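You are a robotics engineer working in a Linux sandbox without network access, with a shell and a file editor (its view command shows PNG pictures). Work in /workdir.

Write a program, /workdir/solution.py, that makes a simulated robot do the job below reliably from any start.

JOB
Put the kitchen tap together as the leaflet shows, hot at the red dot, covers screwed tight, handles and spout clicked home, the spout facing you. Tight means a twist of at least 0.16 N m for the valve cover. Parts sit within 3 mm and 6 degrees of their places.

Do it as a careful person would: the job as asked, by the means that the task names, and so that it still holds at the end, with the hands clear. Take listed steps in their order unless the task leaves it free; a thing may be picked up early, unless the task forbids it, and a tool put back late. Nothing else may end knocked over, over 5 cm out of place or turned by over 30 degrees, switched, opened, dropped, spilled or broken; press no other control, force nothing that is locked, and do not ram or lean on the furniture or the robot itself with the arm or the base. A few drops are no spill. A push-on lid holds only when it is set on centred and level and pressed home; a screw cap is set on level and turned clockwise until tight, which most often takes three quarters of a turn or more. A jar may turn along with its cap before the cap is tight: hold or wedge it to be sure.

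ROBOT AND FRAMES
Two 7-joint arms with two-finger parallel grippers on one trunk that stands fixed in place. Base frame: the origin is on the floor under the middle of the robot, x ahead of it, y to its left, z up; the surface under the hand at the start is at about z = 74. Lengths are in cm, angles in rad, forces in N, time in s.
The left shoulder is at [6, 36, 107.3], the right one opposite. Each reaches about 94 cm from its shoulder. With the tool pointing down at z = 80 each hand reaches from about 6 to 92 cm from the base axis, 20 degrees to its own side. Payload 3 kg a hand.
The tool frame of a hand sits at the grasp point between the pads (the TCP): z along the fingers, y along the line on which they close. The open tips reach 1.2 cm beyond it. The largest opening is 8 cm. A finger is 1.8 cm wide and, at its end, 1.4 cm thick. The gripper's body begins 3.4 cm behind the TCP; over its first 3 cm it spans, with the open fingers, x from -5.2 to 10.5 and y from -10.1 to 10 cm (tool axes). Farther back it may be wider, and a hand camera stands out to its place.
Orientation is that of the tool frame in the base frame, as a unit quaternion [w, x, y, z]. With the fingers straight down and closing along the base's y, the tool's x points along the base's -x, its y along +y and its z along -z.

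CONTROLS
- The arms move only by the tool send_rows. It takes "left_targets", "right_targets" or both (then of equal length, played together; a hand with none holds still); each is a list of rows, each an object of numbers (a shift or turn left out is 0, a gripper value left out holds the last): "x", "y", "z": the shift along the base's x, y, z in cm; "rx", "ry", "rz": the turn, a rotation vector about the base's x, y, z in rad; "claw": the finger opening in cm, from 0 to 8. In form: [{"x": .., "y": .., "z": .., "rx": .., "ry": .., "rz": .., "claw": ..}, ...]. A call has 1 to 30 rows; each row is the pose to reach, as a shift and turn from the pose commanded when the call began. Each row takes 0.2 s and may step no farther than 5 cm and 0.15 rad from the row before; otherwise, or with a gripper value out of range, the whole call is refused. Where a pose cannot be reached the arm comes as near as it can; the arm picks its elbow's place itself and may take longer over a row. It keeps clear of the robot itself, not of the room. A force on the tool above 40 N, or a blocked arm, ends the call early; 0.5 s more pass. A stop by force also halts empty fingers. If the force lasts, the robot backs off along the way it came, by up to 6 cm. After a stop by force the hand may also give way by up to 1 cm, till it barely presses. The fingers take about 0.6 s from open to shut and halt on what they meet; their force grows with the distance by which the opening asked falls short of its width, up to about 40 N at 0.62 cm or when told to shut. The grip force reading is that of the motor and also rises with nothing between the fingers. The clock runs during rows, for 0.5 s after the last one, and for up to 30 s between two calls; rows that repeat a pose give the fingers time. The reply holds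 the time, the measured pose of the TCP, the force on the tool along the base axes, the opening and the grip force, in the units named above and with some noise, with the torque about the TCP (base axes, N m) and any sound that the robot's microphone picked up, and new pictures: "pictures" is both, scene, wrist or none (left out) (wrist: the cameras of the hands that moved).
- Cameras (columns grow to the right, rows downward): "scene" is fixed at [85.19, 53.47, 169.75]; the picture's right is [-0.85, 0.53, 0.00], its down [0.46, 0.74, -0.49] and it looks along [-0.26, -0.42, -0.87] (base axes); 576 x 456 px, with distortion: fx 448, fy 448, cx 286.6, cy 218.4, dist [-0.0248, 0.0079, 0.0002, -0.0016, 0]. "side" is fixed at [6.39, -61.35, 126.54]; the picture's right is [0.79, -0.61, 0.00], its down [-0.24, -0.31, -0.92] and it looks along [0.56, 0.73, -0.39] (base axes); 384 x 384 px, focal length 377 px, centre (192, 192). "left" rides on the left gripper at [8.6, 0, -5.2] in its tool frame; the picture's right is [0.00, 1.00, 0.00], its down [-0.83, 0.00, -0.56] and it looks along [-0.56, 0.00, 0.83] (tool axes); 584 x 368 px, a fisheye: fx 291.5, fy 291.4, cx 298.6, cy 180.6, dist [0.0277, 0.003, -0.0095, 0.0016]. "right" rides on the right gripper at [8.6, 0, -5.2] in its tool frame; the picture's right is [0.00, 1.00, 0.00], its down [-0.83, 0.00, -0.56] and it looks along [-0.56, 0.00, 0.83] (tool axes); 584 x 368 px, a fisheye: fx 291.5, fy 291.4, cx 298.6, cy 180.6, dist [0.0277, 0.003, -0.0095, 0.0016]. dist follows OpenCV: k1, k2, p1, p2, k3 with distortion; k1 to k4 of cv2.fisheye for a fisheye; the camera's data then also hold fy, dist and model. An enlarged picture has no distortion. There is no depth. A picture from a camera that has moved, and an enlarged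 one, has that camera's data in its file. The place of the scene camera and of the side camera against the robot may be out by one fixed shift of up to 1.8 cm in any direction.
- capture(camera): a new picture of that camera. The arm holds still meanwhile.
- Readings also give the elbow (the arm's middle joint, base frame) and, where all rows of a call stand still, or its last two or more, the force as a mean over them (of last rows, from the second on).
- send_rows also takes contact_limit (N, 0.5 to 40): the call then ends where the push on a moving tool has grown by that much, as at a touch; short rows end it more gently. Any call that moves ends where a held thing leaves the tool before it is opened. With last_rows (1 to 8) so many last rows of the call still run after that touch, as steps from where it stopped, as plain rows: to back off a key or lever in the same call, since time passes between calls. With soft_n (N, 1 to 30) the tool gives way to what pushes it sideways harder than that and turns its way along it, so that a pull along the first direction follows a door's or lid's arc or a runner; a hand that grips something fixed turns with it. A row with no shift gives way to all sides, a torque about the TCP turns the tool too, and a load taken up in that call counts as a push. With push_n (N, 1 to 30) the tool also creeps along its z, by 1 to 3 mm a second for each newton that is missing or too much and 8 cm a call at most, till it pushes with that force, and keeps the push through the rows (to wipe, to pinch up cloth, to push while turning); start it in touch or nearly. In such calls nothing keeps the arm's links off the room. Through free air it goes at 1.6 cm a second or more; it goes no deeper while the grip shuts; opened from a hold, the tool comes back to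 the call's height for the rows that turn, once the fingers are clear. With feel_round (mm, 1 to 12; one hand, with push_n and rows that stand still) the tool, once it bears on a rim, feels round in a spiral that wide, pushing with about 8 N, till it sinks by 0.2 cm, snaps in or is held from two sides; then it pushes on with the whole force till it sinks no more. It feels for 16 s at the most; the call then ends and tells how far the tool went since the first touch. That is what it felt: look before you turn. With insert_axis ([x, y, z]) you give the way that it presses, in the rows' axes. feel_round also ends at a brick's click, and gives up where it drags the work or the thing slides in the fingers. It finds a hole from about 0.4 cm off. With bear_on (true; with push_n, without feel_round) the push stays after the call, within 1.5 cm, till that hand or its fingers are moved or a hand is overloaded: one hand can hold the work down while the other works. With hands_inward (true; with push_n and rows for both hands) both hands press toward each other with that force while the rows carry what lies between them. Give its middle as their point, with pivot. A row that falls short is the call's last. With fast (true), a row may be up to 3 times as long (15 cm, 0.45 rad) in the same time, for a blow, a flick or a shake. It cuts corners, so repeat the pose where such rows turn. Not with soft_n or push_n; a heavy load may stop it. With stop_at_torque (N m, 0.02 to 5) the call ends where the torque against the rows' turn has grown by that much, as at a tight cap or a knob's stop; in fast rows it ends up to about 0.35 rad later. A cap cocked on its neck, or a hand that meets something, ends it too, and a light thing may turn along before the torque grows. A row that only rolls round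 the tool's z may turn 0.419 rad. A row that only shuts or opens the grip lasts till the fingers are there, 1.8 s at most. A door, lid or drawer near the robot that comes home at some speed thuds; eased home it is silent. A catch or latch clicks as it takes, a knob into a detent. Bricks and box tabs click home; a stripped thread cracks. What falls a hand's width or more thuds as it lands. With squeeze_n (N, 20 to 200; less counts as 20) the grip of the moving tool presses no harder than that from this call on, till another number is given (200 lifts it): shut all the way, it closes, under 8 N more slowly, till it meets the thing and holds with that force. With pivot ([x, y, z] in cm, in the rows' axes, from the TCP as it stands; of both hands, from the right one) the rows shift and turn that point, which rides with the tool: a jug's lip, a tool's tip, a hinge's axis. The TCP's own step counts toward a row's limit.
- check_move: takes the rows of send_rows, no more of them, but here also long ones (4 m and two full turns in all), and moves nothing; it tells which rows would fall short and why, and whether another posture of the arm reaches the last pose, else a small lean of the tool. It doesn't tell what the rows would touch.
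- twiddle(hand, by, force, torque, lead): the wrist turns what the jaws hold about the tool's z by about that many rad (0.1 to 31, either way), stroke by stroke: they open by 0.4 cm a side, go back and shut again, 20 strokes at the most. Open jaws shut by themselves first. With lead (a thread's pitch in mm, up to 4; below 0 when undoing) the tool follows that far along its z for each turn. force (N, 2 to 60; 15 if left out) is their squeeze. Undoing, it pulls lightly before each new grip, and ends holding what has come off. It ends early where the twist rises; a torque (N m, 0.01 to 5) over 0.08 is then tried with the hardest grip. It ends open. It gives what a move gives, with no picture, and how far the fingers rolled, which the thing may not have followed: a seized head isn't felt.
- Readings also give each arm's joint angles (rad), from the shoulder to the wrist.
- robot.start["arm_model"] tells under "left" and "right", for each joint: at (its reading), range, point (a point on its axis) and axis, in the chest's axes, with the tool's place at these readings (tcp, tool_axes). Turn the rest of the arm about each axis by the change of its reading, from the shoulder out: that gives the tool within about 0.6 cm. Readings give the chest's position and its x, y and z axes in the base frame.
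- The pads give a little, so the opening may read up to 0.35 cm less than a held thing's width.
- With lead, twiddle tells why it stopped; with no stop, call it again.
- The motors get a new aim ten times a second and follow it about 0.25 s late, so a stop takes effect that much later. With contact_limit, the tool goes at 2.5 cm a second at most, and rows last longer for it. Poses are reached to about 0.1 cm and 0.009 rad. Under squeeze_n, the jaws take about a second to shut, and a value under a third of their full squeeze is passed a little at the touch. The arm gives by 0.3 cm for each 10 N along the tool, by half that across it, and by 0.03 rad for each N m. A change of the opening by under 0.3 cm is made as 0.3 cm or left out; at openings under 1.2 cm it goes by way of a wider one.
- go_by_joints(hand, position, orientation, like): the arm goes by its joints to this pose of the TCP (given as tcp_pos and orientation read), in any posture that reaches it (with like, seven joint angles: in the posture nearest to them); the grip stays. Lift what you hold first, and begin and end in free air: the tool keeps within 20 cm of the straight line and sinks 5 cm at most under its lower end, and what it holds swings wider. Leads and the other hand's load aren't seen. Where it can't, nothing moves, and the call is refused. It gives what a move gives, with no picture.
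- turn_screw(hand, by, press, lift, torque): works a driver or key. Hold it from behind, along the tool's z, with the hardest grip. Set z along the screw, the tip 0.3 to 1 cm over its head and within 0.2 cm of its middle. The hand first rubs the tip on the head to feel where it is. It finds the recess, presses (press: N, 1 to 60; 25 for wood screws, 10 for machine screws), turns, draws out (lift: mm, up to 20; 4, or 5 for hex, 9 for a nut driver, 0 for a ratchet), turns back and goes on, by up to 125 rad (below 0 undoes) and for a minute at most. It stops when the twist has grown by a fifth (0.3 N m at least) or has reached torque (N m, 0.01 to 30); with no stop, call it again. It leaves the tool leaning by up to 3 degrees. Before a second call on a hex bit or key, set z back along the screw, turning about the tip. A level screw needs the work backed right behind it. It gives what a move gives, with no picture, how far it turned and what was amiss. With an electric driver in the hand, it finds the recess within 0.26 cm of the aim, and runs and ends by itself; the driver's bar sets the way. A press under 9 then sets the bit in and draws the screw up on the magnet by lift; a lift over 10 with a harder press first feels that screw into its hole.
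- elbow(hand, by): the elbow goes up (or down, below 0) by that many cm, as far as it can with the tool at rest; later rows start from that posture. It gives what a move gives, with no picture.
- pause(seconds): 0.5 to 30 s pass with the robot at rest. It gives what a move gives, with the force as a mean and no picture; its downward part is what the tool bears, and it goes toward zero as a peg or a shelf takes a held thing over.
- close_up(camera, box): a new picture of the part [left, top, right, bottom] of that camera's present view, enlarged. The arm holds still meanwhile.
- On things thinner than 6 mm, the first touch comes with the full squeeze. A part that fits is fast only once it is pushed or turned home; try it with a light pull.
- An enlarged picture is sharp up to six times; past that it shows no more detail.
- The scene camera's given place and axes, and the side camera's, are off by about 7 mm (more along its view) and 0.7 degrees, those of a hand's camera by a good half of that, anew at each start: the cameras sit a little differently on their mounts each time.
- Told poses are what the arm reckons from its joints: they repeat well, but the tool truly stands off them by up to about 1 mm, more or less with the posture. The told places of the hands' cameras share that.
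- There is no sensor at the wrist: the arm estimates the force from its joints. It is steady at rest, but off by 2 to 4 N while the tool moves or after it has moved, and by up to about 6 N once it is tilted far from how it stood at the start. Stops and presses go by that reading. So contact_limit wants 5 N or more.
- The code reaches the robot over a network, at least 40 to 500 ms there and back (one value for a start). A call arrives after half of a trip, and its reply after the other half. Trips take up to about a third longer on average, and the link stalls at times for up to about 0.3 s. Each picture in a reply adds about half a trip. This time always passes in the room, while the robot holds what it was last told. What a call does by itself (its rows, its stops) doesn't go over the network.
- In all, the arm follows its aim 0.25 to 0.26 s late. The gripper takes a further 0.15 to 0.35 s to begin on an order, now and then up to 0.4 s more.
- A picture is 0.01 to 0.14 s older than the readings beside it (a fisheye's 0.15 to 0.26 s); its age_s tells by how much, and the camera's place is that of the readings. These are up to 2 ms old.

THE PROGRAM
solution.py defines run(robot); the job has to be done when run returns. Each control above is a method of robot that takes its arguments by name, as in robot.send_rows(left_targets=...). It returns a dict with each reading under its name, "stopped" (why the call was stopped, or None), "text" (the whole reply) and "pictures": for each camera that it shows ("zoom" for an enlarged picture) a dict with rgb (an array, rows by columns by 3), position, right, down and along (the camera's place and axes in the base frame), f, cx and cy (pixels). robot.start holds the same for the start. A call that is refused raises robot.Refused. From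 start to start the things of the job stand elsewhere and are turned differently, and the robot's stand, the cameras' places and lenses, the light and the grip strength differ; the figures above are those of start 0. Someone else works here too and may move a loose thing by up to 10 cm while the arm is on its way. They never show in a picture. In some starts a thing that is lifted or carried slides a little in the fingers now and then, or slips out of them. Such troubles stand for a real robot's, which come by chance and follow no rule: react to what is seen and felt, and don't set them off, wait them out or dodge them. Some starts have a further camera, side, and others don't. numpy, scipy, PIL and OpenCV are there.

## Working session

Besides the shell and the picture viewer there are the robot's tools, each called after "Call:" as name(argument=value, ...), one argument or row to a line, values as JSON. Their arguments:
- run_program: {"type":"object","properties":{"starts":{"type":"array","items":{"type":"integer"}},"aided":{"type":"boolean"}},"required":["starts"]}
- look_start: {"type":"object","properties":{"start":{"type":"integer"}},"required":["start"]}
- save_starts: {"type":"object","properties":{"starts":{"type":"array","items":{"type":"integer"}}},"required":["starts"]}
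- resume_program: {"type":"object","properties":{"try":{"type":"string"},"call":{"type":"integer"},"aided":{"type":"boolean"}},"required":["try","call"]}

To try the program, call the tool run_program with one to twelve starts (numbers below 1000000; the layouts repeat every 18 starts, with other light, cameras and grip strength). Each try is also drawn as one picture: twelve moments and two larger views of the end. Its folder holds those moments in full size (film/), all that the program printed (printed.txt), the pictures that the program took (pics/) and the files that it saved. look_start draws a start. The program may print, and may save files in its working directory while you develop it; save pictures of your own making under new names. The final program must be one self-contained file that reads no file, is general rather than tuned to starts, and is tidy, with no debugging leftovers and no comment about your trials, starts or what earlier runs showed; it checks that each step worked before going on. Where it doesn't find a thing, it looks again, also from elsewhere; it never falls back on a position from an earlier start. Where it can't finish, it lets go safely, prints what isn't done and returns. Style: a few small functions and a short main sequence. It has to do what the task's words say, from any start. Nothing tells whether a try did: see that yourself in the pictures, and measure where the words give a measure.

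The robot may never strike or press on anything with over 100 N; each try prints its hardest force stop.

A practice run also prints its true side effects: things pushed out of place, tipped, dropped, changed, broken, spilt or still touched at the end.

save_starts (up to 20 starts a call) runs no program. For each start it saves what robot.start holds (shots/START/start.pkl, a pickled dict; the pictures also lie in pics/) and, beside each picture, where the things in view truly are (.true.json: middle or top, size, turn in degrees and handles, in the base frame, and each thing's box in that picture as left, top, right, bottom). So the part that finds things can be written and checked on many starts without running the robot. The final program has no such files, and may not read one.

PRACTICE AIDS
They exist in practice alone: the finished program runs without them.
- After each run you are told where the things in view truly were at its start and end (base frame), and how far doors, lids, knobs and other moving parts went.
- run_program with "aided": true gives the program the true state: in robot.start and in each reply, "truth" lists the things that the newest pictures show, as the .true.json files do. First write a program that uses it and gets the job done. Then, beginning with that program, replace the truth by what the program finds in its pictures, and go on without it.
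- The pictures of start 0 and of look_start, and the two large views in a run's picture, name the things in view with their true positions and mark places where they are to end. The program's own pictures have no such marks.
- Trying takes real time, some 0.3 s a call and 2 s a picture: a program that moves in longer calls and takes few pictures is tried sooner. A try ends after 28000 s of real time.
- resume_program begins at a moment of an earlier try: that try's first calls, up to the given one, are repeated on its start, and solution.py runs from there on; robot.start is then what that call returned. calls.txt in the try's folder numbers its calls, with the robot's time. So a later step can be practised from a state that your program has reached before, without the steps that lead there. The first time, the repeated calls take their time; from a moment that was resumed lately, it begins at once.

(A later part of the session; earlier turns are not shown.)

```bash
cd /workdir; cat dev/src/30_vision.py dev/src/40_arm.py
```

```text
# ---------------------------------------------------------------- pictures

FINGER_ROW = 245  # below this row a hand's camera sees its own fingers


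class Picture:
    """A picture with its lens and the camera's pose (x right, y down, z along)."""

    def __init__(self, data, mount=np.eye(4)):
        self.rgb, self.fisheye = data["rgb"], data.get("model") == "fisheye"
        self.focal = np.array([data["f"], data.get("fy", data["f"])])
        self.centre, self.dist = np.array([data["cx"], data["cy"]]), data.get("dist")
        self.told = pose(data["position"])
        self.told[:3, :3] = np.column_stack([data["right"], data["down"], data["along"]])
        self.pose = self.told @ mount
        self.smooth = cv2.GaussianBlur(self.rgb.astype(np.float32), (0, 0), 1.0)
        self.fields = {}

    @property
    def eye(self):
        return self.pose[:3, 3]

    def bend(self, off_axis):
        return 1 + sum(k * off_axis ** (2 * i + 2) for i, k in enumerate(self.dist))

    def project(self, points):
        p = (points - self.eye) @ self.pose[:3, :3]
        if not self.fisheye:
            return self.centre + self.focal * p[..., :2] / np.maximum(p[..., 2:], 1.0)
        off_axis = np.minimum(np.arctan2(norm(p[..., :2]), p[..., 2]), 1.5)[..., None]
        return self.centre + self.focal * unit(p[..., :2]) * off_axis * self.bend(off_axis)

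    def meet(self, pixel, point, normal=Z):
        """Where the ray through a pixel meets a plane."""
        q = (np.asarray(pixel, float) - self.centre) / self.focal
        if self.fisheye:
            off_axis = bent = norm(q)[..., None]
            for _ in range(6):
                off_axis = bent / self.bend(off_axis)
            q = unit(q) * np.tan(np.minimum(off_axis, 1.5))
        ray = np.concatenate([q, np.ones_like(q[..., :1])], axis=-1) @ self.pose[:3, :3].T
        return self.eye + ray * ((point - self.eye) @ normal / (ray @ normal))[..., None]

    def scale(self, point):
        """Pixels per cm at a point."""
        return self.focal[0] / max(norm(point - self.eye) if self.fisheye else (point - self.eye) @ self.pose[:3, 2], 1)

    def shows(self, pixels, border=2):
        return np.all((pixels > border) & (pixels < np.array(self.rgb.shape[1::-1]) - border), axis=-1)

    def colours(self, pixels):
        pixels = pixels.reshape(-1, *pixels.shape[-2:]).astype(np.float32)
        return cv2.remap(self.smooth, pixels, None, cv2.INTER_LINEAR, borderMode=cv2.BORDER_REPLICATE)

    @cached_property
    def tint(self):
        """How blue rather than red each pixel is, whatever its brightness."""
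        return np.log((self.smooth[..., 2] + 12) / (self.smooth[..., 0] + 12))

    def ground(self):
        """The point of the table's plane that each pixel looks at."""
        return self.meet(np.dstack(np.indices(self.tint.shape)[::-1]), TABLE * Z)

    def things(self, table_tint):
        """Mask of the pixels that differ from the bare table round them."""
        bare = (np.abs(self.tint - table_tint) < 0.2).astype(np.float32)
        total, weight = (cv2.blur(cv2.blur(a, (41, 41)), (41, 41)) for a in (self.tint * bare, bare))
        return np.abs(self.tint - (total + 0.01 * table_tint) / (weight + 0.01)) > 0.14

    def mask(self, shape, T, margin=0.0):
        """Mask of the pixels that a thing covers, grown by a margin."""
        mask, width = np.zeros(self.tint.shape, np.uint8), round(2 * margin * self.scale(apply(T, shape.middle)))
        for piece in shape.pieces:
            hull = cv2.convexHull(np.round(self.project(apply(T, piece))).astype(np.int32))
            cv2.fillConvexPoly(mask, hull, 1)
            cv2.polylines(mask, [hull], True, 1, max(1, width))
        return mask > 0

    def trace(self, T, points, tangents):
        """Pixels and unit normals of an outline."""
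        pixels = self.project(apply(T, points))
        along = unit(self.project(apply(T, points + 0.01 * tangents)) - pixels)
        return pixels, along[:, ::-1] * [1, -1]

    def edge_field(self, shrink):
        """Edge directions (doubled angles, of length about 1) in the picture shrunk by a factor."""
        if shrink not in self.fields:
            small = cv2.GaussianBlur(self.rgb.astype(np.float32), (0, 0), 0.7 * shrink)[::shrink, ::shrink]
            gy, gx = np.gradient(small, axis=(0, 1))
            energy = (gx * gx + gy * gy).sum(2)
            doubled = np.dstack([(gx * gx - gy * gy).sum(2), 2 * (gx * gy).sum(2)])
            usual = 0.6 * energy + 0.4 * cv2.GaussianBlur(energy, (0, 0), 2.0) + 6 * np.median(energy) + 4
            self.fields[shrink] = np.pad(doubled / usual[..., None], ((1, 1), (1, 1), (0, 0)))
        return self.fields[shrink]

    def nearest_edges(self, pixels, normals, reach):
        """The clearest edge within reach pixels along each normal, and whether there is one."""
        steps = np.arange(-reach - 1, reach + 1.1, 0.5)
        profile = self.colours(pixels[:, None] + normals[:, None] * steps[:, None])
        slope, steps = norm(profile[:, 2:] - profile[:, :-2]), steps[1:-1]
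        best = np.argmax((slope * (1 - 0.7 * (steps / (reach + 1)) ** 2))[:, 1:-1], axis=1) + 1
        before, peak, after = (slope[np.arange(len(best)), best + k] for k in (-1, 0, 1))
        between = np.clip(0.5 * (before - after) / np.minimum(before - 2 * peak + after, -1e-6), -1, 1)
        return pixels + normals * (steps[best] + 0.5 * between)[:, None], self.shows(pixels, reach) & (peak > 3)


# ---------------------------------------------------------------- fitting shapes to pictures

def agreement(picture, shape, T, cell, reach=0.0):
    """How well a thing's outline lies on edges (up to about 1), at its best shift within reach, and that shift."""
    scale = picture.scale(apply(T, shape.middle))
    shrink = max(1, round(scale * cell))
    edges, steps = picture.edge_field(shrink), int(np.ceil(reach * scale / shrink))
    pixels, normals = picture.trace(T, *shape.outline(T, picture.eye))
    doubled = np.column_stack([normals[:, 0] ** 2 - normals[:, 1] ** 2, 2 * normals[:, 0] * normals[:, 1]])
    cells = np.round(pixels / shrink).astype(int)[:, :, None] + np.arange(-steps, steps + 1) + 1
    columns, rows = np.clip(cells[:, 0], 0, edges.shape[1] - 1), np.clip(cells[:, 1], 0, edges.shape[0] - 1)
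    scores = np.einsum("nijk,nk->ij", edges[rows[:, :, None], columns[:, None, :]], doubled) / len(pixels)
    return scores.max(), (np.array(np.unravel_index(scores.argmax(), scores.shape))[::-1] - steps) * shrink


def search(picture, shape, guesses, reach, normal=Z, cell=0.08):
    """The guesses, each shifted by up to reach in a plane to where it suits the picture, best first."""
    found = []
    for T in guesses:
        middle = apply(T, shape.middle)
        score, shift = agreement(picture, shape, T, cell, reach)
        found.append((score, pose(picture.meet(picture.project(middle) + shift, middle, normal) - middle) @ T))
    return [T for _, T in sorted(found, key=lambda item: -item[0])]


def refine(pictures, shape, T, spread, axes=np.eye(4), reaches=(0.16, 0.08, 0.04, 0.03)):
    """Score and pose near T at which the outline lies on edges. spread: three shifts and three turns along axes."""
    pivot = axes.copy()
    pivot[:3, 3] = apply(T, shape.middle)
    rest, spread, x = inv(pivot) @ T, np.array(spread, float), np.zeros(6)

    def moved(x):
        return pivot @ pose(*(x * spread).reshape(2, 3)) @ rest

    def misses(x):
        rows = np.concatenate([((picture.project(apply(moved(x), points)) - edges) * normals).sum(1)
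                               for picture, points, edges, normals in targets])
        return np.r_[np.sign(rows) * np.sqrt(np.log1p(rows ** 2)), x]

    for reach in reaches:
        targets = []
        for picture in pictures:
            points, tangents = shape.outline(T, picture.eye)
            pixels, normals = picture.trace(T, points, tangents)
            width = max(2, round(reach * picture.scale(pivot[:3, 3])))
            edges, valid = picture.nearest_edges(pixels, normals, width)
            targets.append((picture, points[valid], edges[valid], normals[valid] / (0.3 * width)))
        x = least_squares(misses, x, max_nfev=8).x
        T = moved(x)
    return float(np.mean([agreement(picture, shape, T, 0.035)[0] for picture in pictures])), T


def place_outline(views, frame, size, poses):
    """Score and pose on the table at which a rectangle has things inside it and bare table round it."""
    def scores(poses, gap):
        inner, outer = (apply(frame, np.vstack([line(a, b, 2.5)[0] for a, b in rectangle(*(np.array(size) + g))]))
                        for g in (-gap, gap))
        total = 0
        for points, sign in ((inner, 1), (outer[outer[:, 2] < 8], -1)):
            points = np.einsum("pij,nj->pni", poses[:, :3, :3], points) + poses[:, None, :3, 3]
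            seen = things = 0
            for picture, mask in views:
                pixels = picture.project(points)
                valid = picture.shows(pixels) & (pixels[..., 1] < FINGER_ROW)
                columns, rows = np.moveaxis(np.round(pixels).astype(int) * valid[..., None], -1, 0)
                seen, things = seen + valid, things + mask[rows, columns] * valid
            total = total + sign * ((things + 0.05) / (seen + 0.1)).mean(1)
        return total

    best = poses[scores(poses, 1.6).argmax()]
    for step in (0.6, 0.2):
        poses = np.array([best @ pose((i * step, j * step, 0), 0.05 * k * step * Z)
                          for i, j, k in product(range(-4, 5), repeat=3)])
        best = poses[(scores(poses, 1.2) + scores(poses, 0.7) + scores(poses, 0.3)).argmax()]
    return scores(best[None], 1.6)[0], best


def overlap(picture, things, shape, T):
    """How well a thing at T accounts for the pixels that are not table (0 to 1)."""
    inside, near = picture.mask(shape, T, 0.1), picture.mask(shape, T, 0.9)
    covered = (things & inside).sum()
    return covered / max((things & near).sum(), 1) * min(1, covered / (0.45 * max(inside.sum(), 1)))


def colour_of(picture, kind, T):
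    """Whether a part's coloured ring is hot (red), cold (blue), or hidden."""
    if not kind.mark:
        return ""
    points = np.array([apply(spin(a), [kind.mark[0], 0, kind.mark[1]]) for a in turns(24)])
    hidden = np.any([rod.hides(points, apply(inv(T), picture.eye)) for rod in kind.shape.rods], axis=0)
    red, green, blue = picture.colours(picture.project(apply(T, points)))[0].T + 12
    hot, cold = (~hidden & (red > 1.6 * green)).sum(), (~hidden & (blue > 1.1 * red)).sum()
    return "" if max(hot, cold) < 6 else "hot" if hot > cold else "cold"


ON_TABLE = (0.3, 0.3, 0, 0, 0, 0.1)


def recognise(picture, things, pixel, kinds, standing, reach):
    """Score and part, of the given kinds, that suit the picture best near a pixel."""
    found = [(0, None)]
    for kind in kinds:
        guesses, coarse = [], max(0.12, 0.035 * kind.shape.radius)
        for T in kind.rests(standing):
            middle = apply(T, kind.shape.middle)
            guesses.append(pose(picture.meet(pixel, middle) - middle) @ T)
        for T in search(picture, kind.shape, guesses, reach, cell=coarse)[:2]:
            T = refine([picture], kind.shape, T, ON_TABLE, reaches=(3 * coarse, 1.5 * coarse))[1]
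            score, T = refine([picture], kind.shape, T, ON_TABLE)
            score *= overlap(picture, things, kind.shape, T) / kind.clarity
            found.append((score, Part(kind, T, colour_of(picture, kind, T))))
    return max(found, key=lambda item: item[0])


# ---------------------------------------------------------------- the arms

DOWN = pose(turn=np.pi * Y)                                      # tool pointing down, camera toward the robot
CAMERA = pose((8.6, 0, -5.2), -0.5966 * Y) @ spin(np.pi / 2)     # a hand's camera in its tool frame
BODY = [(-2.2, -10.1, -6, 2.2, 10.1, -3.4), (-3.3, -10.1, -10, 3.3, 10.1, -6),
        (-5.3, -1.8, -8.5, 11, 1.8, -4.5), (-4.8, -4.8, -26, 4.8, 4.8, -10)]
REACH, WRIST_TURN = 71.9, 2.86


def finger_boxes(opening):
    near = opening / 2
    sizes = ((near + 1.5, -0.6, 1.25), (near + 2.7, -3.4, -0.6))
    return [(-0.9, y0, z0, 0.9, y1, z1) for far, z0, z1 in sizes for y0, y1 in ((near, far), (-far, -near))]


def distance_to_boxes(points, boxes):
    boxes = np.array(boxes)
    return norm(np.maximum(np.maximum(boxes[:, :3] - points[:, None], points[:, None] - boxes[:, 3:]), 0)).min(initial=9)


def lowest(T, boxes):
    """Height over the table of the lowest corner of some boxes that ride with the tool."""
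    return T[2, 3] - TABLE + (np.reshape(boxes, (-1, 2, 3)) * T[2, :3]).min(1).sum(1).min()


def viewpoint(point, distance, heading, slant):
    """Tool pose from which its camera looks at a point, slanting from straight down toward a heading."""
    return pose(point) @ spin(heading) @ pose(turn=(0.5966 - slant) * Y) @ DOWN @ pose(-apply(CAMERA, distance * Z))


def rows_for(path, start):
    names = ("x", "y", "z", "rx", "ry", "rz")
    return [dict(zip(names, map(float, np.r_[T[:3, 3] - start[:3, 3], rotvec(T @ inv(start))]))) for T in path]


class Arm:
    """One arm with its gripper and camera. load is the part it holds, with its pose in the tool frame."""

    def __init__(self, robot, side):
        self.robot, self.side, self.sign = robot, side, 1 if side == "left" else -1
        self.shoulder = np.array([6, 36 * self.sign, 107.3])
        self.reply, self.lens = robot.start, robot.start["pictures"][side]
        self.mount, self.table_tint, self.load = np.eye(4), None, None

    def reading(self, name):
        return self.reply[f"{self.side}_{name}"]

    @property
    def pose(self):
        return pose(self.reading("tcp_pos"), Rotation.from_quat(np.roll(self.reading("orientation"), -1)).as_rotvec())

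    def heading(self, point):
        return bearing(point - self.shoulder)

    def wrist(self, T):
        behind, z = apply(T, -20.7 * Z), T[:3, 2]
        return behind + 8.8 * unit(np.cross(z, np.cross(self.shoulder - behind + 30 * Z, z)))

    def coordinates(self, T):
        """Position, tilt and turn of the tool; the turn is counted within the range of the last joint."""
        tilt = unit(np.cross(-Z, T[:3, 2])) * angle(-Z, T[:3, 2])
        middle = self.heading(apply(T, -20.7 * Z)) - 0.77 * self.sign
        return np.r_[T[:3, 3], tilt, middle + wrap(bearing((pose(turn=-tilt) @ T @ DOWN)[:, 0]) - middle)]

    def slack(self, T):
        """How far the arm is, at a pose, from full stretch (cm) and from the end of its last joint (rad)."""
        twist = self.coordinates(T)[6] - self.heading(apply(T, -20.7 * Z)) + 0.77 * self.sign
        return REACH - norm(self.wrist(T) - self.shoulder), WRIST_TURN - abs(twist)

    def reaches(self, T):
        stretch, twist = self.slack(T)
        return stretch > 0.6 and twist > 0.15

    def clearance(self, T, cloud, opening, load=None):
        """Least distance from the hand, its wrist and its load to the obstacles; the fingers may near the table."""
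        cloud, wrist = cloud[norm(cloud - apply(T, -8 * Z)) < 32], self.wrist(T)
        local = apply(inv(T), cloud)
        forearm = wrist + 16 * unit(self.shoulder + 30 * Z - wrist)
        gaps = [distance_to_boxes(local[norm(local) < 29], BODY), lowest(T, BODY), wrist[2] - TABLE - 7,
                distance_to_boxes(local[norm(local) < 12], finger_boxes(opening)),
                distance_to_segment(cloud, wrist, forearm).min(initial=20) - 7]
        if load:
            boxes = [np.r_[piece.min(0), piece.max(0)] for piece in load.kind.shape.pieces]
            local = apply(inv(load.pose), local)
            gaps.append(distance_to_boxes(local[norm(local - load.kind.shape.middle) < load.kind.shape.radius + 4], boxes))
        return min(gaps)

    def route(self, stops, step=4.0, turn=0.13):
        """Poses in short steps through the stops, turning the way that the wrist can."""
        path, stops = [], [self.coordinates(T) for T in stops]
        for a, b in zip(stops, stops[1:]):
            n = np.ceil(max(norm(b[:3] - a[:3]) / step, np.hypot(norm(b[3:6] - a[3:6]), b[6] - a[6]) / turn))
            path += [pose(c[:3], c[3:6]) @ spin(c[6]) @ DOWN for c in np.linspace(a, b, int(n) + 1)[1:]]
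        return path

    def can_follow(self, stops):
        path = self.route([self.pose] + stops, step=30, turn=0.8)[:30]
        try:
            answer = self.robot.check_move(**{f"{self.side}_targets": rows_for(path, self.pose)})
        except self.robot.Refused:
            return True
        return f"{self.side} hand would fall short" not in answer

    def send(self, rows, **options):
        """Play rows; returns why the call was stopped, if it was."""
        self.reply = self.robot.send_rows(**{f"{self.side}_targets": rows}, **options)
        return self.reply["stopped"]

    def follow(self, path, **options):
        for i in range(0, len(path), 20):
            stopped = self.send(rows_for(path[i:i + 20], self.pose), **options)
            if stopped:
                return stopped
        return None

    def move(self, *stops, step=4.0, **options):
        """Move through free air and come to rest."""
        stopped = self.follow(self.route([self.pose, *stops], step) + [stops[-1]] * 2, **options)
        if stopped or norm(self.pose[:3, 3] - stops[-1][:3, 3]) > 1:
            raise Trouble(f"the {self.side} arm did not get there ({stopped or 'out of reach'})")

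    def jaws(self, opening):
        self.send([{"claw": float(opening)}])

    def capture(self):
        return Picture(self.robot.capture(camera=self.side)["pictures"][self.side], self.mount)

    def look(self, point, radius):
        """An enlarged picture of a ball round a point."""
        view = Picture(self.lens)
        view.pose = self.pose @ CAMERA @ self.mount
        centre, half = view.project(point), max(radius * view.scale(point), 24)
        low, high = (np.clip(centre + d, 0, view.rgb.shape[1::-1]).astype(int) for d in (-half, half))
        if (high - low).min() < 12:
            raise Trouble(f"the {self.side} camera cannot see the place")
        reply = self.robot.close_up(camera=self.side, box=[*map(int, low), *map(int, high)])
        return Picture(reply["pictures"]["zoom"], self.mount)
```

```bash
cd /workdir; cat dev/src/50_bench.py dev/src/60_plan.py
```

```text
# ---------------------------------------------------------------- the bench: what is where

WORK_AREA = np.array([(28, -62), (100, 66)])
# For each round of looking: the points looked at (y for the left arm), distance, heading off the arm's own, slant.
ROUNDS = [[((58, 22), 46, 0, 0.45), ((80, 20), 42, 0, 0.35)],
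          [((48, 12), 36, -0.9, 0.4), ((84, 4), 34, -0.7, 0.3), ((84, 38), 36, 0, 0.45), ((54, 44), 38, -0.6, 0.4)],
          [((42, 30), 40, -2.4, 0.4), ((68, 0), 32, -1.6, 0.45), ((76, 18), 34, -2.6, 0.2), ((70, 50), 38, 0.8, 0.4)]]


def in_work_area(points):
    return np.all((points[..., :2] > WORK_AREA[0]) & (points[..., :2] < WORK_AREA[1]), axis=-1)


def poses_on_table(xs, ys, yaws):
    return np.array([pose((x, y, TABLE), yaw * Z) for x, y, yaw in product(xs, ys, yaws)])


def landmarks(y):
    """The dot, the post's mouth and the middle socket's mouth, in the tap's frame."""
    return np.array([(DOT_X, y, BOARD_TOP), (0, y, 10.6), (0, 0, 9.8)])


def sight_tap(picture, T, reach):
    """The pose near T at which the tap suits one picture, whatever the error in the camera's place."""
    along = picture.pose[:3, 2]
    T = search(picture, TAP, [pose(k * reach * along) @ T for k in np.linspace(-0.9, 0.9, 9)], reach, along, 0.12)[0]
    return refine([picture], TAP, T, (0.3, 0.3, 0.3, 0.01, 0.01, 0.02), reaches=(0.25, 0.12, 0.06, 0.04))[1]


class Bench:
    """The two arms and what they know of the table."""

    def __init__(self, robot):
        self.arms = [Arm(robot, "left"), Arm(robot, "right")]
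        self.fixed, self.loose, self.fitted = {}, [], []

    @property
    def tap(self):
        return self.fixed[TAP]

    def other(self, arm):
        return self.arms[arm is self.arms[0]]

    def seat(self, kind, place):
        return self.tap @ pose((0, self.post_y[place], kind.seat))

    def forget(self, part):
        self.loose = [other for other in self.loose if other is not part]

    def obstacles(self, without=None, hand=None):
        """Points on all that is known to be on the table, and on one hand."""
        things = list(self.fixed.items()) + [(p.kind.shape, p.pose) for p in self.loose + self.fitted if p is not without]
        clouds = [np.empty((0, 3))] + [apply(T, shape.cloud) for shape, T in things]
        if hand:
            clouds += [apply(hand.pose, block(box[:3], box[3:], 2.5)) for box in BODY + finger_boxes(8)]
            if hand.load:
                clouds.append(apply(hand.pose @ hand.load.pose, hand.load.kind.shape.cloud))
        return np.vstack(clouds)

    def travel(self, arm, goal):
        """Take an arm to a pose, no higher over the things than it needs to."""
        cloud, start = self.obstacles(hand=self.other(arm)), arm.pose

        def room(T):
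            return arm.clearance(T, cloud, arm.reading("opening"), arm.load)

        needed = min(2.0, room(start) - 0.2, room(goal) - 0.2)
        for height in (TABLE, 88, 94, 98, 103, 109, 116):
            stops = [raised(T, max(0, height - T[2, 3])) for T in (start, goal)] + [goal]
            if all(room(T) > needed for T in arm.route([start] + stops, step=2.5, turn=0.2)):
                return arm.move(*stops)
        raise Trouble(f"there is no free way for the {arm.side} arm")

    def park(self, arm):
        goal = pose((36, 56 * arm.sign, 108)) @ DOWN
        if norm(arm.pose[:3, 3] - goal[:3, 3]) > 2:
            self.travel(arm, goal)

    def aim(self, arm, point, distance, heading, slant):
        """Turn an arm's camera on a point, as nearly from the given side and slant as there is room for."""
        cloud = self.obstacles(hand=self.other(arm))
        changes = sorted(product(np.arange(-6, 7) * 0.25, (0, 0.15, -0.15, 0.3, -0.3, 0.45), (0, 6, 12)),
                         key=lambda c: abs(c[0]) + 2 * abs(c[1]) + 0.1 * c[2])
        for turn, tilt, back in changes:
            T = viewpoint(point, distance + back, heading + turn, slant + tilt)
            if arm.reaches(T) and arm.clearance(T, cloud, arm.reading("opening")) > 3:
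                return self.travel(arm, T)
        raise Trouble(f"the {arm.side} camera finds no place to look from")

    def stations(self, number):
        """Take the arms through a round of looking; yields the arm at each place."""
        for arm in self.arms:
            self.park(self.other(arm))
            for (x, y), distance, turn, slant in ROUNDS[number % len(ROUNDS)]:
                point = np.array([x, y * arm.sign, TABLE])
                self.aim(arm, point, distance, arm.heading(point) + turn * arm.sign, slant)
                yield arm

    def measure(self):
        """Find the tap, the rack and the leaflet, and calibrate both cameras on the tap."""
        taken = []
        for number in range(len(ROUNDS)):
            for arm in self.stations(number):
                picture = arm.capture()
                if arm.table_tint is None:
                    arm.table_tint = np.median(picture.tint[:FINGER_ROW][in_work_area(picture.ground())[:FINGER_ROW]])
                taken.append((arm, picture, picture.things(arm.table_tint)))
            self.find_fixtures([view[1:] for view in taken])
            if TAP in self.fixed:
                break
        else:
            raise Trouble("the tap's body was not found")
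        self.calibrate()
        for arm, picture, _ in taken:
            picture.pose = picture.told @ arm.mount
        self.find_fixtures([view[1:] for view in taken])

    def find_fixtures(self, views):
        for shape, frame, size, xs, ys, yaw in ((TAP, pose(1.9 * Z), (6, 13.5), (45, 88), (-30, 36), 0.6),
                                                (RACK, pose(Z), (7.7, 3), (45, 92), (-50, 56), 0.6),
                                                (LEAFLET, PAGE, (14.9, 21), (66, 100), (-30, 40), 0.4)):
            if shape is not TAP or TAP not in self.fixed:
                grid = [self.fixed[shape]] if shape in self.fixed else poses_on_table(
                    np.arange(*xs, 2), np.arange(*ys, 2), np.arange(-yaw, yaw + 0.01, 0.2))
                score, T = place_outline(views, frame, size, np.array(grid))
                if score > (0.3 if shape is LEAFLET else 0.6):
                    self.fixed[shape] = T

    def picture_tap(self, arm):
        """Enlarged pictures of both posts from several sides, each with the post's y."""
        taken = []
        for distance, turn, slant in ((38, 0, 0.4), (22, 1.2, 0.55), (20, 0, 0.6), (22, -1.2, 0.55), (28, -2.5, 0.3)):
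            centre = apply(self.tap, 8 * Z)
            self.aim(arm, centre, distance, arm.heading(centre) + turn * arm.sign, slant)
            if not taken:
                picture, guesses = arm.look(centre, 15), [self.tap @ spin(a) for a in np.arange(-0.15, 0.16, 0.03)]
                T = search(picture, TAP, guesses, 3, cell=0.25)[0]
                self.fixed[TAP] = refine([picture], TAP, T, ON_TABLE, reaches=(0.5, 0.25, 0.12))[1]
            taken += [(arm, arm.look(apply(self.tap, [-1, 0.8 * y, 8]), 6.5), y) for y in (POST_Y, -POST_Y)]
        return taken

    def calibrate(self):
        """Solve for the tap's pose and for how each camera sits on its hand; see which post is the hot one."""
        taken = []
        for arm in self.arms:
            self.park(self.other(arm))
            taken += self.picture_tap(arm)
        guess, x = self.tap, np.zeros(15)

        def misses(x):
            self.fixed[TAP] = guess @ pose((x[12], x[13], 0), x[14] * Z)
            for arm, (shift, turn) in zip(self.arms, x[:12].reshape(2, 2, 3)):
                arm.mount = pose(0.6 * shift, 0.01 * turn)
            rows = [0.3 * x[:12]]
            for (arm, picture, y), pixels in zip(taken, sightings):
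                picture.pose, points = picture.told @ arm.mount, apply(self.tap, landmarks(y))
                rows.append((picture.project(points) - pixels).ravel() / picture.scale(points[1]) / 0.03)
            return np.concatenate(rows)

        for reach in (1.8, 0.4):
            sightings = [picture.project(apply(sight_tap(picture, self.tap, reach), landmarks(y))) for _, picture, y in taken]
            x = least_squares(misses, x, loss="soft_l1").x
            if np.median(np.abs(misses(x))) > 6:
                raise Trouble("the pictures of the tap do not agree with each other")
        redness = sum(y * (picture.colours(pixels)[0, 0] @ [1, 0, -1]) for (_, picture, y), pixels in zip(taken, sightings))
        self.post_y = {"hot": POST_Y * np.sign(redness), "cold": -POST_Y * np.sign(redness), "middle": 0.0}

    def scan(self, arm, near=None):
        """Bring the list of loose parts up to date with what an arm's camera shows (near a point, if one is given)."""
        picture = arm.capture()
        ground = picture.ground()
        in_view = in_work_area(ground) & (norm(ground - picture.eye) < 70)
        in_view[FINGER_ROW:] = in_view[:2] = False
        clear = in_view.copy()
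        for shape, T in list(self.fixed.items()) + [(part.kind.shape, part.pose) for part in self.fitted]:
            clear &= ~picture.mask(shape, T, 0.5)
        things = picture.things(arm.table_tint) & clear
        for part in self.loose:
            place = picture.mask(part.kind.shape, part.pose)
            if (clear & place).sum() > 0.7 * place.sum() > 0 and (things & place).sum() < 0.15 * place.sum():
                self.forget(part)
            else:
                things &= ~picture.mask(part.kind.shape, part.pose, 0.8)
        count, labels = cv2.connectedComponents(cv2.dilate(things.astype(np.uint8), np.ones((5, 5), np.uint8)))
        for label in sorted(range(1, count), key=lambda label: -(labels == label).sum()):
            points = picture.meet(np.argwhere(things & (labels == label))[:, ::-1], (TABLE + 1.8) * Z)
            if len(points) and len(points) > picture.scale(points[0]) ** 2 and in_view[labels == label].mean() > 0.97:
                (x, y), radius = cv2.minEnclosingCircle(points[:, :2].astype(np.float32))
                centre = np.array([x, y, TABLE + 1.8])
                if radius < 14 and (near is None or norm(centre - near) < 14 + radius):
                    part = self.identify(arm, centre, radius)
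                    if part:
                        self.loose = [other for other in self.loose if not part.overlaps(other)] + [part]
                        things &= ~picture.mask(part.kind.shape, part.pose, 0.8)

    def identify(self, arm, centre, radius):
        """The part that a blob is, if any."""
        picture = arm.look(centre, max(radius + 3, 5.5))
        things, pixel = picture.things(arm.table_tint), picture.project(centre)
        for standing in (True, False):
            kinds = [kind for kind in KINDS if (kind is SPOUT) == (radius > 6)]
            score, part = recognise(picture, things, pixel, kinds, standing, 4 if radius > 6 else 2)
            if score > 0.55:
                return part
        return None

    def survey(self, number=0):
        for arm in self.stations(number):
            self.scan(arm)


# ---------------------------------------------------------------- choosing an arm and a grip

def hover(T):
    """The pose, backed off from T, from which the hand's camera sees what lies at T."""
    return raised(T @ pose(-7 * Z), 2)


def grips(part):
    """Tool poses at which the jaws close level on a part, the finger tips clear of the table."""
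    kind = part.kind
    for a, pitch in product(turns(max(kind.alike, 2)), turns(36)):
        T = part.pose @ pose(kind.grip * Z, (kind.jaws + a - np.pi / 2) * Z) @ pose(turn=pitch * Y) @ DOWN
        if abs(T[2, 1]) < 0.2 and angle(T[:3, 2], -Z) < 0.9:
            yield raised(T, max(0, 0.1 - lowest(T, finger_boxes(kind.gape))))


class Judge:
    """Rates tool poses among obstacles: 0 is ideal, infinity impossible."""

    def __init__(self, cloud, opening, slack=0.0):
        self.cloud, self.opening, self.slack, self.known = cloud, opening, slack, {}

    def __call__(self, arm, T):
        key = (arm.side, (np.round(T, 2) + 0.0).tobytes())
            self.known[key] = self.rate(arm, T)

    def rate(self, arm, T):
        if not (arm.reaches(T) and arm.reaches(hover(T))):
            return np.inf
        way = (raised(T, self.slack), raised(T, 3), T @ pose(-3.5 * Z), hover(T))
        room = min(arm.clearance(P, self.cloud, self.opening) for P in way)
        if room < 0.3:
            return np.inf
        stretch, twist = arm.slack(T)
        others = self.cloud[norm(self.cloud - T[:3, 3]) > 3]
        hidden = distance_to_segment(others, T[:3, 3], (hover(T) @ CAMERA)[:3, 3]).min() < 1.5
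        return (4 * angle(T[:3, 2], -Z) ** 2 + 0.15 * max(0, 5 - stretch) + max(0, 0.8 - twist) - 0.05 * twist
                + 2 * max(0, 1.3 - room) ** 2 + hidden)


def plan_carry(bench, part, goals):
    """The best arm, tool pose and goal for carrying a part to one of the goals, or None."""
    cloud, options = bench.obstacles(without=part), []
    taking, putting = Judge(cloud, part.kind.gape), Judge(cloud, part.kind.gape, 0.4 * part.kind.depth)
    for arm, take in product(bench.arms, grips(part)):
        if taking(arm, take) < np.inf:
            grip = inv(part.pose) @ take
            cost, goal = min(((putting(arm, goal @ grip), goal) for goal in goals), key=lambda item: item[0])
            options.append((cost + taking(arm, take), arm, take, goal, goal @ grip))
    for cost, arm, take, goal, put in sorted(options, key=lambda item: item[0])[:25]:
        if cost < np.inf and arm.can_follow([hover(take), take, hover(take), hover(put), put]):
            return arm, take, goal
    return None


def free_places(bench, part):
    """Poses for a part at roomy places of the table that both arms reach."""
    cloud, kind = bench.obstacles(without=part)[:, :2], part.kind
    spots = sorted(np.array(list(product(range(40, 66, 3), range(-30, 31, 3)))),
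                   key=lambda spot: 0.05 * norm(spot - part.middle[:2]) - min(norm(cloud - spot).min(), kind.shape.radius + 9))
    rests = kind.rests(standing=False) if kind is SPOUT else [raised(spin(a), TABLE) for a in turns(12)]
    return [pose(np.r_[spots[0] - apply(T, kind.shape.middle)[:2], 0]) @ T for T in rests]


def plan_upright(bench, part, height, opening):
    """The best arm and tool pose for pointing straight down on a part in the tap, at a height over its foot."""
    judge = Judge(bench.obstacles(without=part), opening)
    options = [(arm, raised(pose(part.pose[:3, 3], a * Z) @ DOWN, height)) for arm in bench.arms for a in turns(36)]
    options.sort(key=lambda item: judge(*item) + 0.01 * norm(item[0].pose - item[1]).sum())
    for arm, T in options[:25]:
        if judge(arm, T) < np.inf and arm.can_follow([hover(T), T]):
            return arm, T
    raise Trouble(f"no hand gets down on the {part.kind.name}")
```

```bash
cd /workdir; cat dev/src/70_steps.py; cat dev/dbg.py dev/build.py dev/lg.py dev/v.py dev/tools.py
```

```text
# ---------------------------------------------------------------- taking a part

def find(bench, kind, colour):
    """The loose parts that may be the wanted one; looks round again, from other places, if there is none."""
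    for number in range(1, 2 * len(ROUNDS)):
        parts = [part for part in bench.loose if part.kind is kind and part.colour in (colour, "")]
        if parts:
            return [part for part in parts if part.colour == colour] or parts
        bench.survey(number)
    raise Trouble(f"no {kind.name} is to be seen")


def check_place(arm, part):
    """Look at a loose part and correct its pose; returns whether it is still there."""
    shape = part.kind.shape
    picture = arm.look(part.middle, shape.radius + 1.5)
    T = search(picture, shape, [part.pose], 1.0)[0]
    score, T = refine([picture], shape, T, ON_TABLE)
    if score * overlap(picture, picture.things(arm.table_tint), shape, T) < 0.35 * part.kind.clarity:
        return False
    part.pose = T
    return True


def pick(bench, arm, part, take):
    """Take a part from the table, looking at it on the way down."""
    kind, grip = part.kind, inv(part.pose) @ take
    bench.park(bench.other(arm))
    arm.jaws(kind.gape)
    bench.travel(arm, hover(take))
    bench.scan(arm, near=part.middle)
    for height in (4.5, 0):
        if part not in bench.loose or not check_place(arm, part):
            bench.forget(part)
            raise Trouble(f"the {kind.name} is not where it was")
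        take = part.pose @ grip
        if arm.clearance(take, bench.obstacles(without=part), kind.gape) < 0.1:
            raise Trouble(f"something is in the way of the {kind.name}")
        arm.move(raised(take, height), step=0.5, contact_limit=9)
    arm.jaws(0)
    bench.forget(part)
    if abs(arm.reading("opening") - kind.width) > 0.55:
        raise Trouble(f"the jaws did not close on the {kind.name}")
    arm.load = Part(kind, inv(arm.pose) @ part.pose, part.colour)
    arm.load.pose[1, 3] -= apply(arm.load.pose, kind.grip * Z)[1]
    arm.move(raised(arm.pose, 7), step=2)


# ---------------------------------------------------------------- putting it in

IN_JAWS = (0.2, 0.05, 0.2, 0.01, 0.1, 0.03)


def check_load(arm):
    """Look at the part in the jaws and correct its pose there."""
    part, tool = arm.load, arm.pose
    picture = arm.look(apply(tool, part.middle), part.kind.shape.radius + 1)
    guesses = [tool @ pose(turn=a * Y) @ part.pose for a in np.arange(-0.3, 0.31, 0.1)]
    T = search(picture, part.kind.shape, guesses, 0.8, unit(tool[:3, 3] - picture.eye))[0]
    score, T = refine([picture], part.kind.shape, T, IN_JAWS, tool)
    if score < 0.25:
        raise Trouble(f"the {part.kind.name} does not sit well in the jaws")
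    part.pose = inv(tool) @ T


def socket_shift(bench, pictures, kind, place):
    """How far the socket for a part shows from where the tap's pose puts it."""
    shape, height = {VALVE: (POST, 0), COVER: (VALVE_HEAD, VALVE.seat), HANDLE: (STEM, VALVE.seat),
                     BUSH: (SOCKET, 0), SPOUT: (FLANGE, BUSH.seat)}[kind]
    T = bench.tap @ pose((0, bench.post_y[place], height))
    score, seen = refine(pictures, shape, T, (0.1, 0.1, 0, 0, 0, 0.05))
    return pose(seen[:3, 3] - T[:3, 3]) if score > 0.3 and norm(seen[:3, 3] - T[:3, 3]) < 0.3 else np.eye(4)


def line_up(bench, arm, goal, place):
    """Bring the held part over its socket; returns the tool pose at which it will be home."""
    kind = arm.load.kind
    mouth = apply(goal, kind.depth * Z)
    if kind is SPOUT:
        bench.travel(arm, raised(goal @ inv(arm.load.pose), kind.depth + 3))
        shift = sight_spout(bench, arm, goal)
    else:
        bench.travel(arm, hover(goal @ inv(arm.load.pose)))
        shift = socket_shift(bench, [arm.look(mouth - Z, 4)], kind, place)
        check_load(arm)
    home = shift @ goal @ inv(arm.load.pose)
    arm.move(raised(home, kind.depth + 2), step=1)
    arm.move(raised(home, kind.depth + 0.8), step=0.5, contact_limit=9)
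    return home


def sight_spout(bench, arm, goal):
    """See the held spout and the bush with the other hand's camera, from two sides."""
    other, part, tool = bench.other(arm), arm.load, arm.pose
    point, close, wide = apply(goal, 6 * Z), [], []
    for turn in (0.3, -0.7):
        bench.aim(other, point, 30, other.heading(point) + turn * other.sign, 0.9)
        close.append(other.look(point, 5))
        wide.append(other.look(apply(tool, part.middle), 14))
    T = refine(wide, SPOUT.shape, tool @ part.pose, (0.3, 0.3, 0.3, 0.05, 0.05, 0.05), reaches=(0.5, 0.25, 0.12, 0.08))[1]
    score, T = refine(close, SPIGOT, T, (0.1, 0.1, 0.1, 0, 0, 0))
    if score < 0.25:
        raise Trouble("the spout does not sit well in the jaws")
    part.pose = inv(tool) @ T
    return socket_shift(bench, close, SPOUT, "middle")


def push(arm, T, beyond, limit):
    """Go straight down through a pose until the push reaches a limit; returns the height left over that pose."""
    way = norm(arm.pose[:3, 3] - T[:3, 3]) + beyond
    start = pose(np.r_[T[:2, 3] - arm.pose[:2, 3], 0]) @ arm.pose
    steps = np.linspace(0, way, min(30, int(way / 0.1) + 2))
    arm.send(rows_for([raised(start, -step) for step in steps], arm.pose), contact_limit=limit)
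    return arm.pose[2, 3] - T[2, 3]


def insert(bench, arm, goal, place):
    """Lower the held part into its socket and press it in; returns whether it clicked."""
    kind = arm.load.kind
    for attempt in range(3):
        home = line_up(bench, arm, goal, place)
        left = push(arm, home, 0.4, 8)
        if left > kind.depth - 0.45:
            arm.send([{}] * 2, push_n=12, feel_round=2 + attempt, insert_axis=[0, 0, -1])
            left = arm.pose[2, 3] - home[2, 3]
        if left < kind.depth - 0.45:
            break
        arm.move(raised(arm.pose, 2), step=1)
    else:
        raise Trouble(f"the {kind.name} does not go into its place")
    clicked = "snap" in arm.reply["text"]
    if kind in (HANDLE, SPOUT):
        push(arm, pose(np.r_[arm.pose[:2, 3] - home[:2, 3], 0]) @ home, 1.8, 30)
        clicked = clicked or "snap" in arm.reply["text"]
    return clicked


def let_go(arm):
    """Open the jaws and back off from the part."""
    arm.jaws(arm.load.kind.gape)
    arm.load = None
    arm.move(arm.pose @ pose(-4 * Z), hover(arm.pose), step=1.5)


# ---------------------------------------------------------------- making it fast

def height_over_seat(bench, arm, part):
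    """How far a part in the tap stands above its seat, as the camera sees it."""
    shape = {VALVE: VALVE_HEAD, BUSH: FLANGE, SPOUT: COLLAR}.get(part.kind, part.kind.shape)
    picture = arm.look(apply(part.pose, shape.middle + Z), shape.radius + 2)
    T = search(picture, shape, [raised(part.pose, h) for h in np.arange(-0.2, 2.5, 0.08)], 0.0)[0]
    score, T = refine([picture], shape, T, (0.02, 0.02, 0.2, 0, 0, 0.05))
    if score < 0.2:
        raise Trouble(f"the {part.kind.name} is not to be seen in its place")
    return T[2, 3] - part.pose[2, 3]


def come_down_on(bench, part, height, opening, start):
    """Bring a hand straight down toward a part in the tap; returns the arm and its pose at the given height."""
    arm, T = plan_upright(bench, part, height, opening)
    bench.park(bench.other(arm))
    arm.jaws(opening)
    bench.travel(arm, hover(T))
    arm.move(raised(T, start), step=0.5, contact_limit=9)
    return arm, T


def press_home(bench, part):
    """Press on top of a part with the finger tips; returns the arm and whether the part clicked."""
    top, opening = {VALVE: (3.1, 1.3), HANDLE: (3.2, 0), BUSH: (2.9, 1.5)}[part.kind]
    arm, T = come_down_on(bench, part, top + 1.22, opening, part.kind.depth + 0.5)
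    left = push(arm, T, 0, 7)
    push(arm, T, 1.8, 30)
    clicked = "snap" in arm.reply["text"]
    arm.move(hover(T), step=2)
    return arm, clicked


def screw_tight(bench, part):
    """Turn a cover until the twist shows that it is tight; returns the arm."""
    arm, T = come_down_on(bench, part, COVER.grip + 0.45, COVER.gape, 0)
    for _ in range(3):
        reply = arm.reply = arm.robot.twiddle(hand=arm.side, by=31, force=20, torque=0.35, lead=1.5)
        if "torque" in (reply["stopped"] or ""):
            break
    arm.jaws(COVER.gape)
    arm.move(hover(arm.pose), step=2)
    if "torque" not in (reply["stopped"] or ""):
        raise Trouble("the cover does not come tight")
    return arm


# ---------------------------------------------------------------- the job

def set_down(bench, arm, goal):
    """Put the held part on the table."""
    part = arm.load
    bench.travel(arm, hover(goal @ inv(part.pose)))
    if part.kind is not SPOUT:
        check_load(arm)
    T = goal @ inv(part.pose)
    arm.move(raised(T, 1.5), step=1)
    push(arm, T, 0.5, 6)
    bench.loose.append(Part(part.kind, goal, part.colour))
    let_go(arm)


def move_aside(bench, part):
    """Stand a part at a roomy place, from which it can be taken in any way."""
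    plan = plan_carry(bench, part, free_places(bench, part))
    if not plan:
        bench.forget(part)
        raise Trouble(f"no hand can take the {part.kind.name} where it is")
    arm, take, goal = plan
    pick(bench, arm, part, take)
    set_down(bench, arm, goal)


def plan_fetch(bench, part, place):
    return plan_carry(bench, part, [bench.seat(part.kind, place) @ spin(a) for a in turns(part.kind.alike)])


def choose(bench, kind, place):
    """The loose part for a place: the one of its colour, or the one most to its side."""
    return max(find(bench, kind, place if kind.mark else ""), key=lambda part: part.middle[1] * bench.post_y[place])


def fetch(bench, kind, place):
    """Bring a part from the table into its place; returns it, the arm, and whether it clicked."""
    for _ in range(2):
        part = choose(bench, kind, place)
        plan = plan_fetch(bench, part, place)
        if plan:
            break
        move_aside(bench, part)
    else:
        raise Trouble(f"no way is found to bring the {kind.name} to its place")
    arm, take, goal = plan
    pick(bench, arm, part, take)
    clicked = insert(bench, arm, goal, place)
    bench.fitted.append(Part(kind, goal))
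    let_go(arm)
    return bench.fitted[-1], arm, clicked


def make_fast(bench, part, arm, clicked):
    """Screw or press a part home, and check that it is."""
    kind = part.kind
    for attempt in range(3):
        if kind is COVER:
            arm = screw_tight(bench, part)
        elif kind is SPOUT:
            arm = bench.other(arm)
        elif attempt or kind is BUSH or kind is HANDLE and not clicked:
            arm, heard = press_home(bench, part)
            clicked = clicked or heard
        height = height_over_seat(bench, arm, part)
        print("   height", kind.name, round(height, 2), clicked, arm.reply["time_s"])
        if abs(height) < 0.2 and (clicked or kind not in (HANDLE, SPOUT)):
            return
    raise Trouble(f"the {kind.name} does not go home")


def recover(bench):
    """Put down what is still held, and get the hands clear."""
    for arm in bench.arms:
        if arm.load and arm.reading("opening") > 1:
            arm.move(raised(arm.pose, 4), step=1)
            judge, load = Judge(bench.obstacles(), arm.load.kind.gape), arm.load
            goals = free_places(bench, Part(load.kind, arm.pose @ load.pose))
            set_down(bench, arm, min(goals, key=lambda T: judge(arm, T @ inv(load.pose))))
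        elif arm.pose[2, 3] < TABLE + 26:
            arm.load = None
            arm.jaws(max(arm.reading("opening"), 5.6))
            arm.move(raised(arm.pose, 7), step=2)
            bench.scan(arm)


def install(bench, kind, place):
    """One step of the leaflet, tried again after a mishap."""
    for _ in range(6):
        try:
            fetched = fetch(bench, kind, place)
        except Trouble as trouble:
            print(f"Trying again: {trouble}.")
            recover(bench)
        else:
            return make_fast(bench, *fetched)
    raise Trouble(f"the {kind.name} could not be brought to its place")


STEPS = [(VALVE, "hot"), (VALVE, "cold"), (COVER, "hot"), (COVER, "cold"), (HANDLE, "hot"), (HANDLE, "cold"),
         (BUSH, "middle"), (SPOUT, "middle")]


def run(robot):
    bench, to_do = Bench(robot), list(STEPS)
    try:
        bench.measure()
        bench.survey()
        while to_do:
            install(bench, *to_do[0])
            to_do.pop(0)
        print("The tap is together.")
    except Trouble as trouble:
        print(f"Stopped: {trouble}. Not done:", ", ".join(f"{place} {kind.name}" for kind, place in to_do))
    for arm in bench.arms:
        bench.park(arm)
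import pickle as _pk, time as _time
np.set_printoptions(precision=2, suppress=True, linewidth=170)
_N=[0]
def _xyz(T): return np.round(np.r_[T[:3,3],np.degrees(angle(T[:3,2],Z)),np.degrees(bearing(T[:3,0]))],2)
def _save(name,obj):
    _N[0]+=1;_pk.dump(obj,open(f'{_N[0]:03d}_{name}.pkl','wb'))
def _pic(p): return dict(rgb=p.rgb,fisheye=p.fisheye,focal=p.focal,centre=p.centre,dist=p.dist,told=p.told,pose=p.pose)
_rec=recognise
def recognise(picture,things,pixel,kinds,standing,reach):
    t=_time.process_time();s,p=_rec(picture,things,pixel,kinds,standing,reach)
    print('   recognise',_N[0]+1,standing,round(s,2),p and (p.kind.name,p.colour,_xyz(p.pose)),'cpu',round(_time.process_time()-t,1))
    _save('rec',dict(pic=_pic(picture),things=things,pixel=pixel,standing=standing,reach=reach,kind=p and p.kind.name,pose=p and p.pose,score=s))
    return s,p
_po=place_outline
def place_outline(*a):
    s,T=_po(*a);print('   outline',a[2],round(s,2),_xyz(T));return s,T
_ls=least_squares
def least_squares(f,x,**k):
    r=_ls(f,x,**k)
    if k.get('loss')=='cauchy': print('   calib misses median/max cm',np.round(np.median(abs(r.fun))*.03,3),np.round(np.abs(r.fun[12:]).reshape(-1,6).max(1)*.03,2))
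    return r
_refine=refine
def _name(shape):
    for k in KINDS:
        if k.shape is shape: return k.name
    return [k for k,v in globals().items() if v is shape][0]
import sys as _sys
def refine(pictures,shape,T,spread,*a,**k):
    s,U=_refine(pictures,shape,T,spread,*a,**k)
    who=_sys._getframe(1).f_code.co_name
    if who!='recognise':
        _save('fit',dict(pics=[_pic(p) for p in pictures],kind=_name(shape),pose=U,guess=T,score=s,spread=spread,who=who))
        if who!='sight_tap': print('   fit',_N[0],who,_name(shape),round(s,2),_xyz(U))
    return s,U
def _tool(T):
    return np.round(np.r_[T[:3,3],rotvec(T@DOWN)],2)
def _wrap(name,post):
    f=globals()[name]
    def g(*a,**k):
        t=_time.process_time();r=f(*a,**k);post(r,_time.process_time()-t,*a);return r
    globals()[name]=g
_wrap('plan_carry',lambda r,t,b,part,goals: print('PLAN',part.kind.name,part.colour,_xyz(part.pose),r and (r[0].side,np.round(r[0].coordinates(r[1]),2),np.round(r[0].coordinates(r[2]@inv(part.pose)@r[1]),2)),'cpu',round(t,1)))
_wrap('plan_upright',lambda r,t,*a: print('  upright',r[0].side,np.round(r[0].coordinates(r[1]),2),'cpu',round(t,1)))
_wrap('pick',lambda r,t,b,arm,*a: print('  picked',arm.reading('opening'),arm.load.pose[:3,3],arm.load.pose[:3,2]))
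_wrap('check_load',lambda r,t,arm: print('  load  ',arm.reading('opening'),arm.load.pose[:3,3],arm.load.pose[:3,2]))
_wrap('sight_spout',lambda r,t,b,arm,g: print('  load  ',arm.reading('opening'),arm.load.pose[:3,3],arm.load.pose[:3,2]))
_wrap('socket_shift',lambda r,t,*a: print('  shift',r[:3,3]))
_wrap('push',lambda r,t,arm,T,beyond,limit: print('  push',limit,'left',round(r,2),'off',arm.pose[:2,3]-T[:2,3],'F',arm.reading('ft_force'),(arm.reply['stopped'] or '')[:17]))
class _Spy:
    def __init__(s,r): s._r=r;s.n=0
    def __getattr__(s,name):
        f=getattr(s._r,name)
        if not callable(f) or name=='Refused': return f
        def g(**k):
            s.n+=1;r=f(**k)
            odd=[l[:260] for l in r['text'].split('\n') if l.startswith('heard') or (name=='twiddle' or 'feel_round' in k) and not l.startswith(('left_','right_','chest','time_s')) and 'joints allow' not in l]
            if r.get('stopped') and 'changed by as much as was asked' not in r['stopped'] and name!='twiddle': odd.append('STOP '+r['stopped'][:260])
            if name=='check_move': odd=[f'{a}: {b}'[:200] for a,b in r.items() if 'fall short' in a]
            if odd: print('  #',s.n,name,r.get('time_s'),odd)
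            return r
        return g
_run=run
def run(robot):
    import builtins,io
    log=open('log.txt','w');real=builtins.print
    def tee(*a,**k):
        real(*a,file=log,flush=True)
        if str(a[0]).startswith(('Trying','Stopped','The tap')): real(*a)
    globals()['print']=tee
    _run(_Spy(robot));print('cpu',round(_time.process_time()))
_plan=plan_carry
def plan_carry(b,part,goals):
    r=_plan(b,part,goals)
    if not r: _save('noplan',dict(fixed={_name(k):v for k,v in b.fixed.items()},loose=[(p.kind.name,p.pose,p.colour) for p in b.loose],fitted=[(p.kind.name,p.pose) for p in b.fitted],part=(part.kind.name,part.pose),goals=goals))
    return r
_survey=Bench.survey
def survey(b,number=0):
    print('SURVEY',number);_survey(b,number)
    _save('state',dict(fixed={_name(k):v for k,v in b.fixed.items()},loose=[(p.kind.name,p.pose,p.colour) for p in b.loose]))
    print('  loose',[(p.kind.name,p.colour,*np.round(p.middle[:2],1).tolist()) for p in b.loose])
Bench.survey=survey
import sys,glob
src=''.join(open(f).read() for f in sorted(glob.glob('/workdir/dev/src/*.py')))
src=src.rstrip()+'\n'
for extra in sys.argv[1:]: src+='\n\n'+open('/workdir/dev/'+extra).read()
open('/workdir/solution.py','w').write(src)
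compile(src,'s','exec')
import sys,glob,re
for d in sorted(glob.glob(f'/workdir/runs/{sys.argv[1]}')):
    print('==',d[14:]);last=None;n=0
    for l in open(d+'/log.txt'):
        if len(sys.argv)>2:
            if not re.search(sys.argv[2],l): continue
        elif re.match(r'   (fit|recognise|outline)|  (shift|loose|upright)',l): continue
        l=re.sub(r'\s+',' ',l.replace('array(','').replace('])',']').replace('the commanded pose is now the measured one',''))
        if l!=last: print(l[:230])
        last=l;n+=1
        if n>110: print('...');break
from tools import *
import os
run=glob.glob(f'/workdir/runs/{sys.argv[1]}')[0];cols=int(sys.argv[2]);scale=float(sys.argv[3]);ims=[]
for n in sys.argv[4:]:
    for f in sorted(glob.glob(f'{run}/{int(n):03d}_*.pkl' if n.isdigit() else f'{run}/*_{n}.pkl')):
        d=load(f)
        for p in d.get('pics') or [d['pic']]:
            ims.append(sq(overlay(p,[(SH[d['kind']],d['pose'])] if d.get('kind') else [],text=f"{os.path.basename(f)[:-4]} {d.get('kind')} {d.get('score',0):.2f}")))
mont(ims,cols,'/workdir/dev/a.png',scale)
import sys,glob,json,pickle,cv2,numpy as np
sys.path.insert(0,'/workdir/dev')
from mont import mont
np.set_printoptions(precision=3,suppress=True,linewidth=160)
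def source(): return ''.join(open(f).read() for f in sorted(glob.glob('/workdir/dev/src/*.py')))
import types
S=types.ModuleType('S');sys.modules['S']=S
for f in sorted(glob.glob('/workdir/dev/src/*.py')): exec(compile(open(f).read(),f,'exec'),S.__dict__)
globals().update({k:v for k,v in S.__dict__.items() if not k.startswith('__')})
def overlay(pic,items,scale=1,text=None):
    im=cv2.resize(pic.rgb[...,::-1].copy(),None,fx=scale,fy=scale,interpolation=cv2.INTER_CUBIC)
    for shape,T in items:
        for u,v in (pic.project(apply(T,shape.outline(T,pic.eye)[0]))+.5)*scale-.5:
            if abs(u)<5000 and abs(v)<5000: cv2.circle(im,(int(u*16),int(v*16)),14,(0,255,0),-1,cv2.LINE_AA,4)
    if text: cv2.putText(im,text,(5,22),0,.7,(0,255,255),2)
    return im
def loadpic(path):
    d=json.load(open(path.replace('.png','.json')));d={k:(np.array(v) if isinstance(v,list) else v) for k,v in d.items()}
    d['rgb']=cv2.imread(path)[...,::-1].copy();return d
def mkpic(d):
    p=Picture.__new__(Picture);p.__dict__.update(d);p.smooth=cv2.GaussianBlur(p.rgb.astype(np.float32),(0,0),1.0);p.fields={};return p
def load(f):
    d=pickle.load(open(f,'rb'))
    if 'pic' in d: d['pic']=mkpic(d['pic'])
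    if 'pics' in d: d['pics']=[mkpic(p) for p in d['pics']]
    return d
SH={k.name:k.shape for k in KINDS};SH.update({k:v for k,v in S.__dict__.items() if isinstance(v,Shape)})
KD={k.name:k for k in KINDS}
def sq(im,n=584):
    s=n/max(im.shape[:2]);im=cv2.resize(im,None,fx=s,fy=s);o=np.zeros((n,n,3),np.uint8);o[:im.shape[0],:im.shape[1]]=im[:n,:n];return o
```

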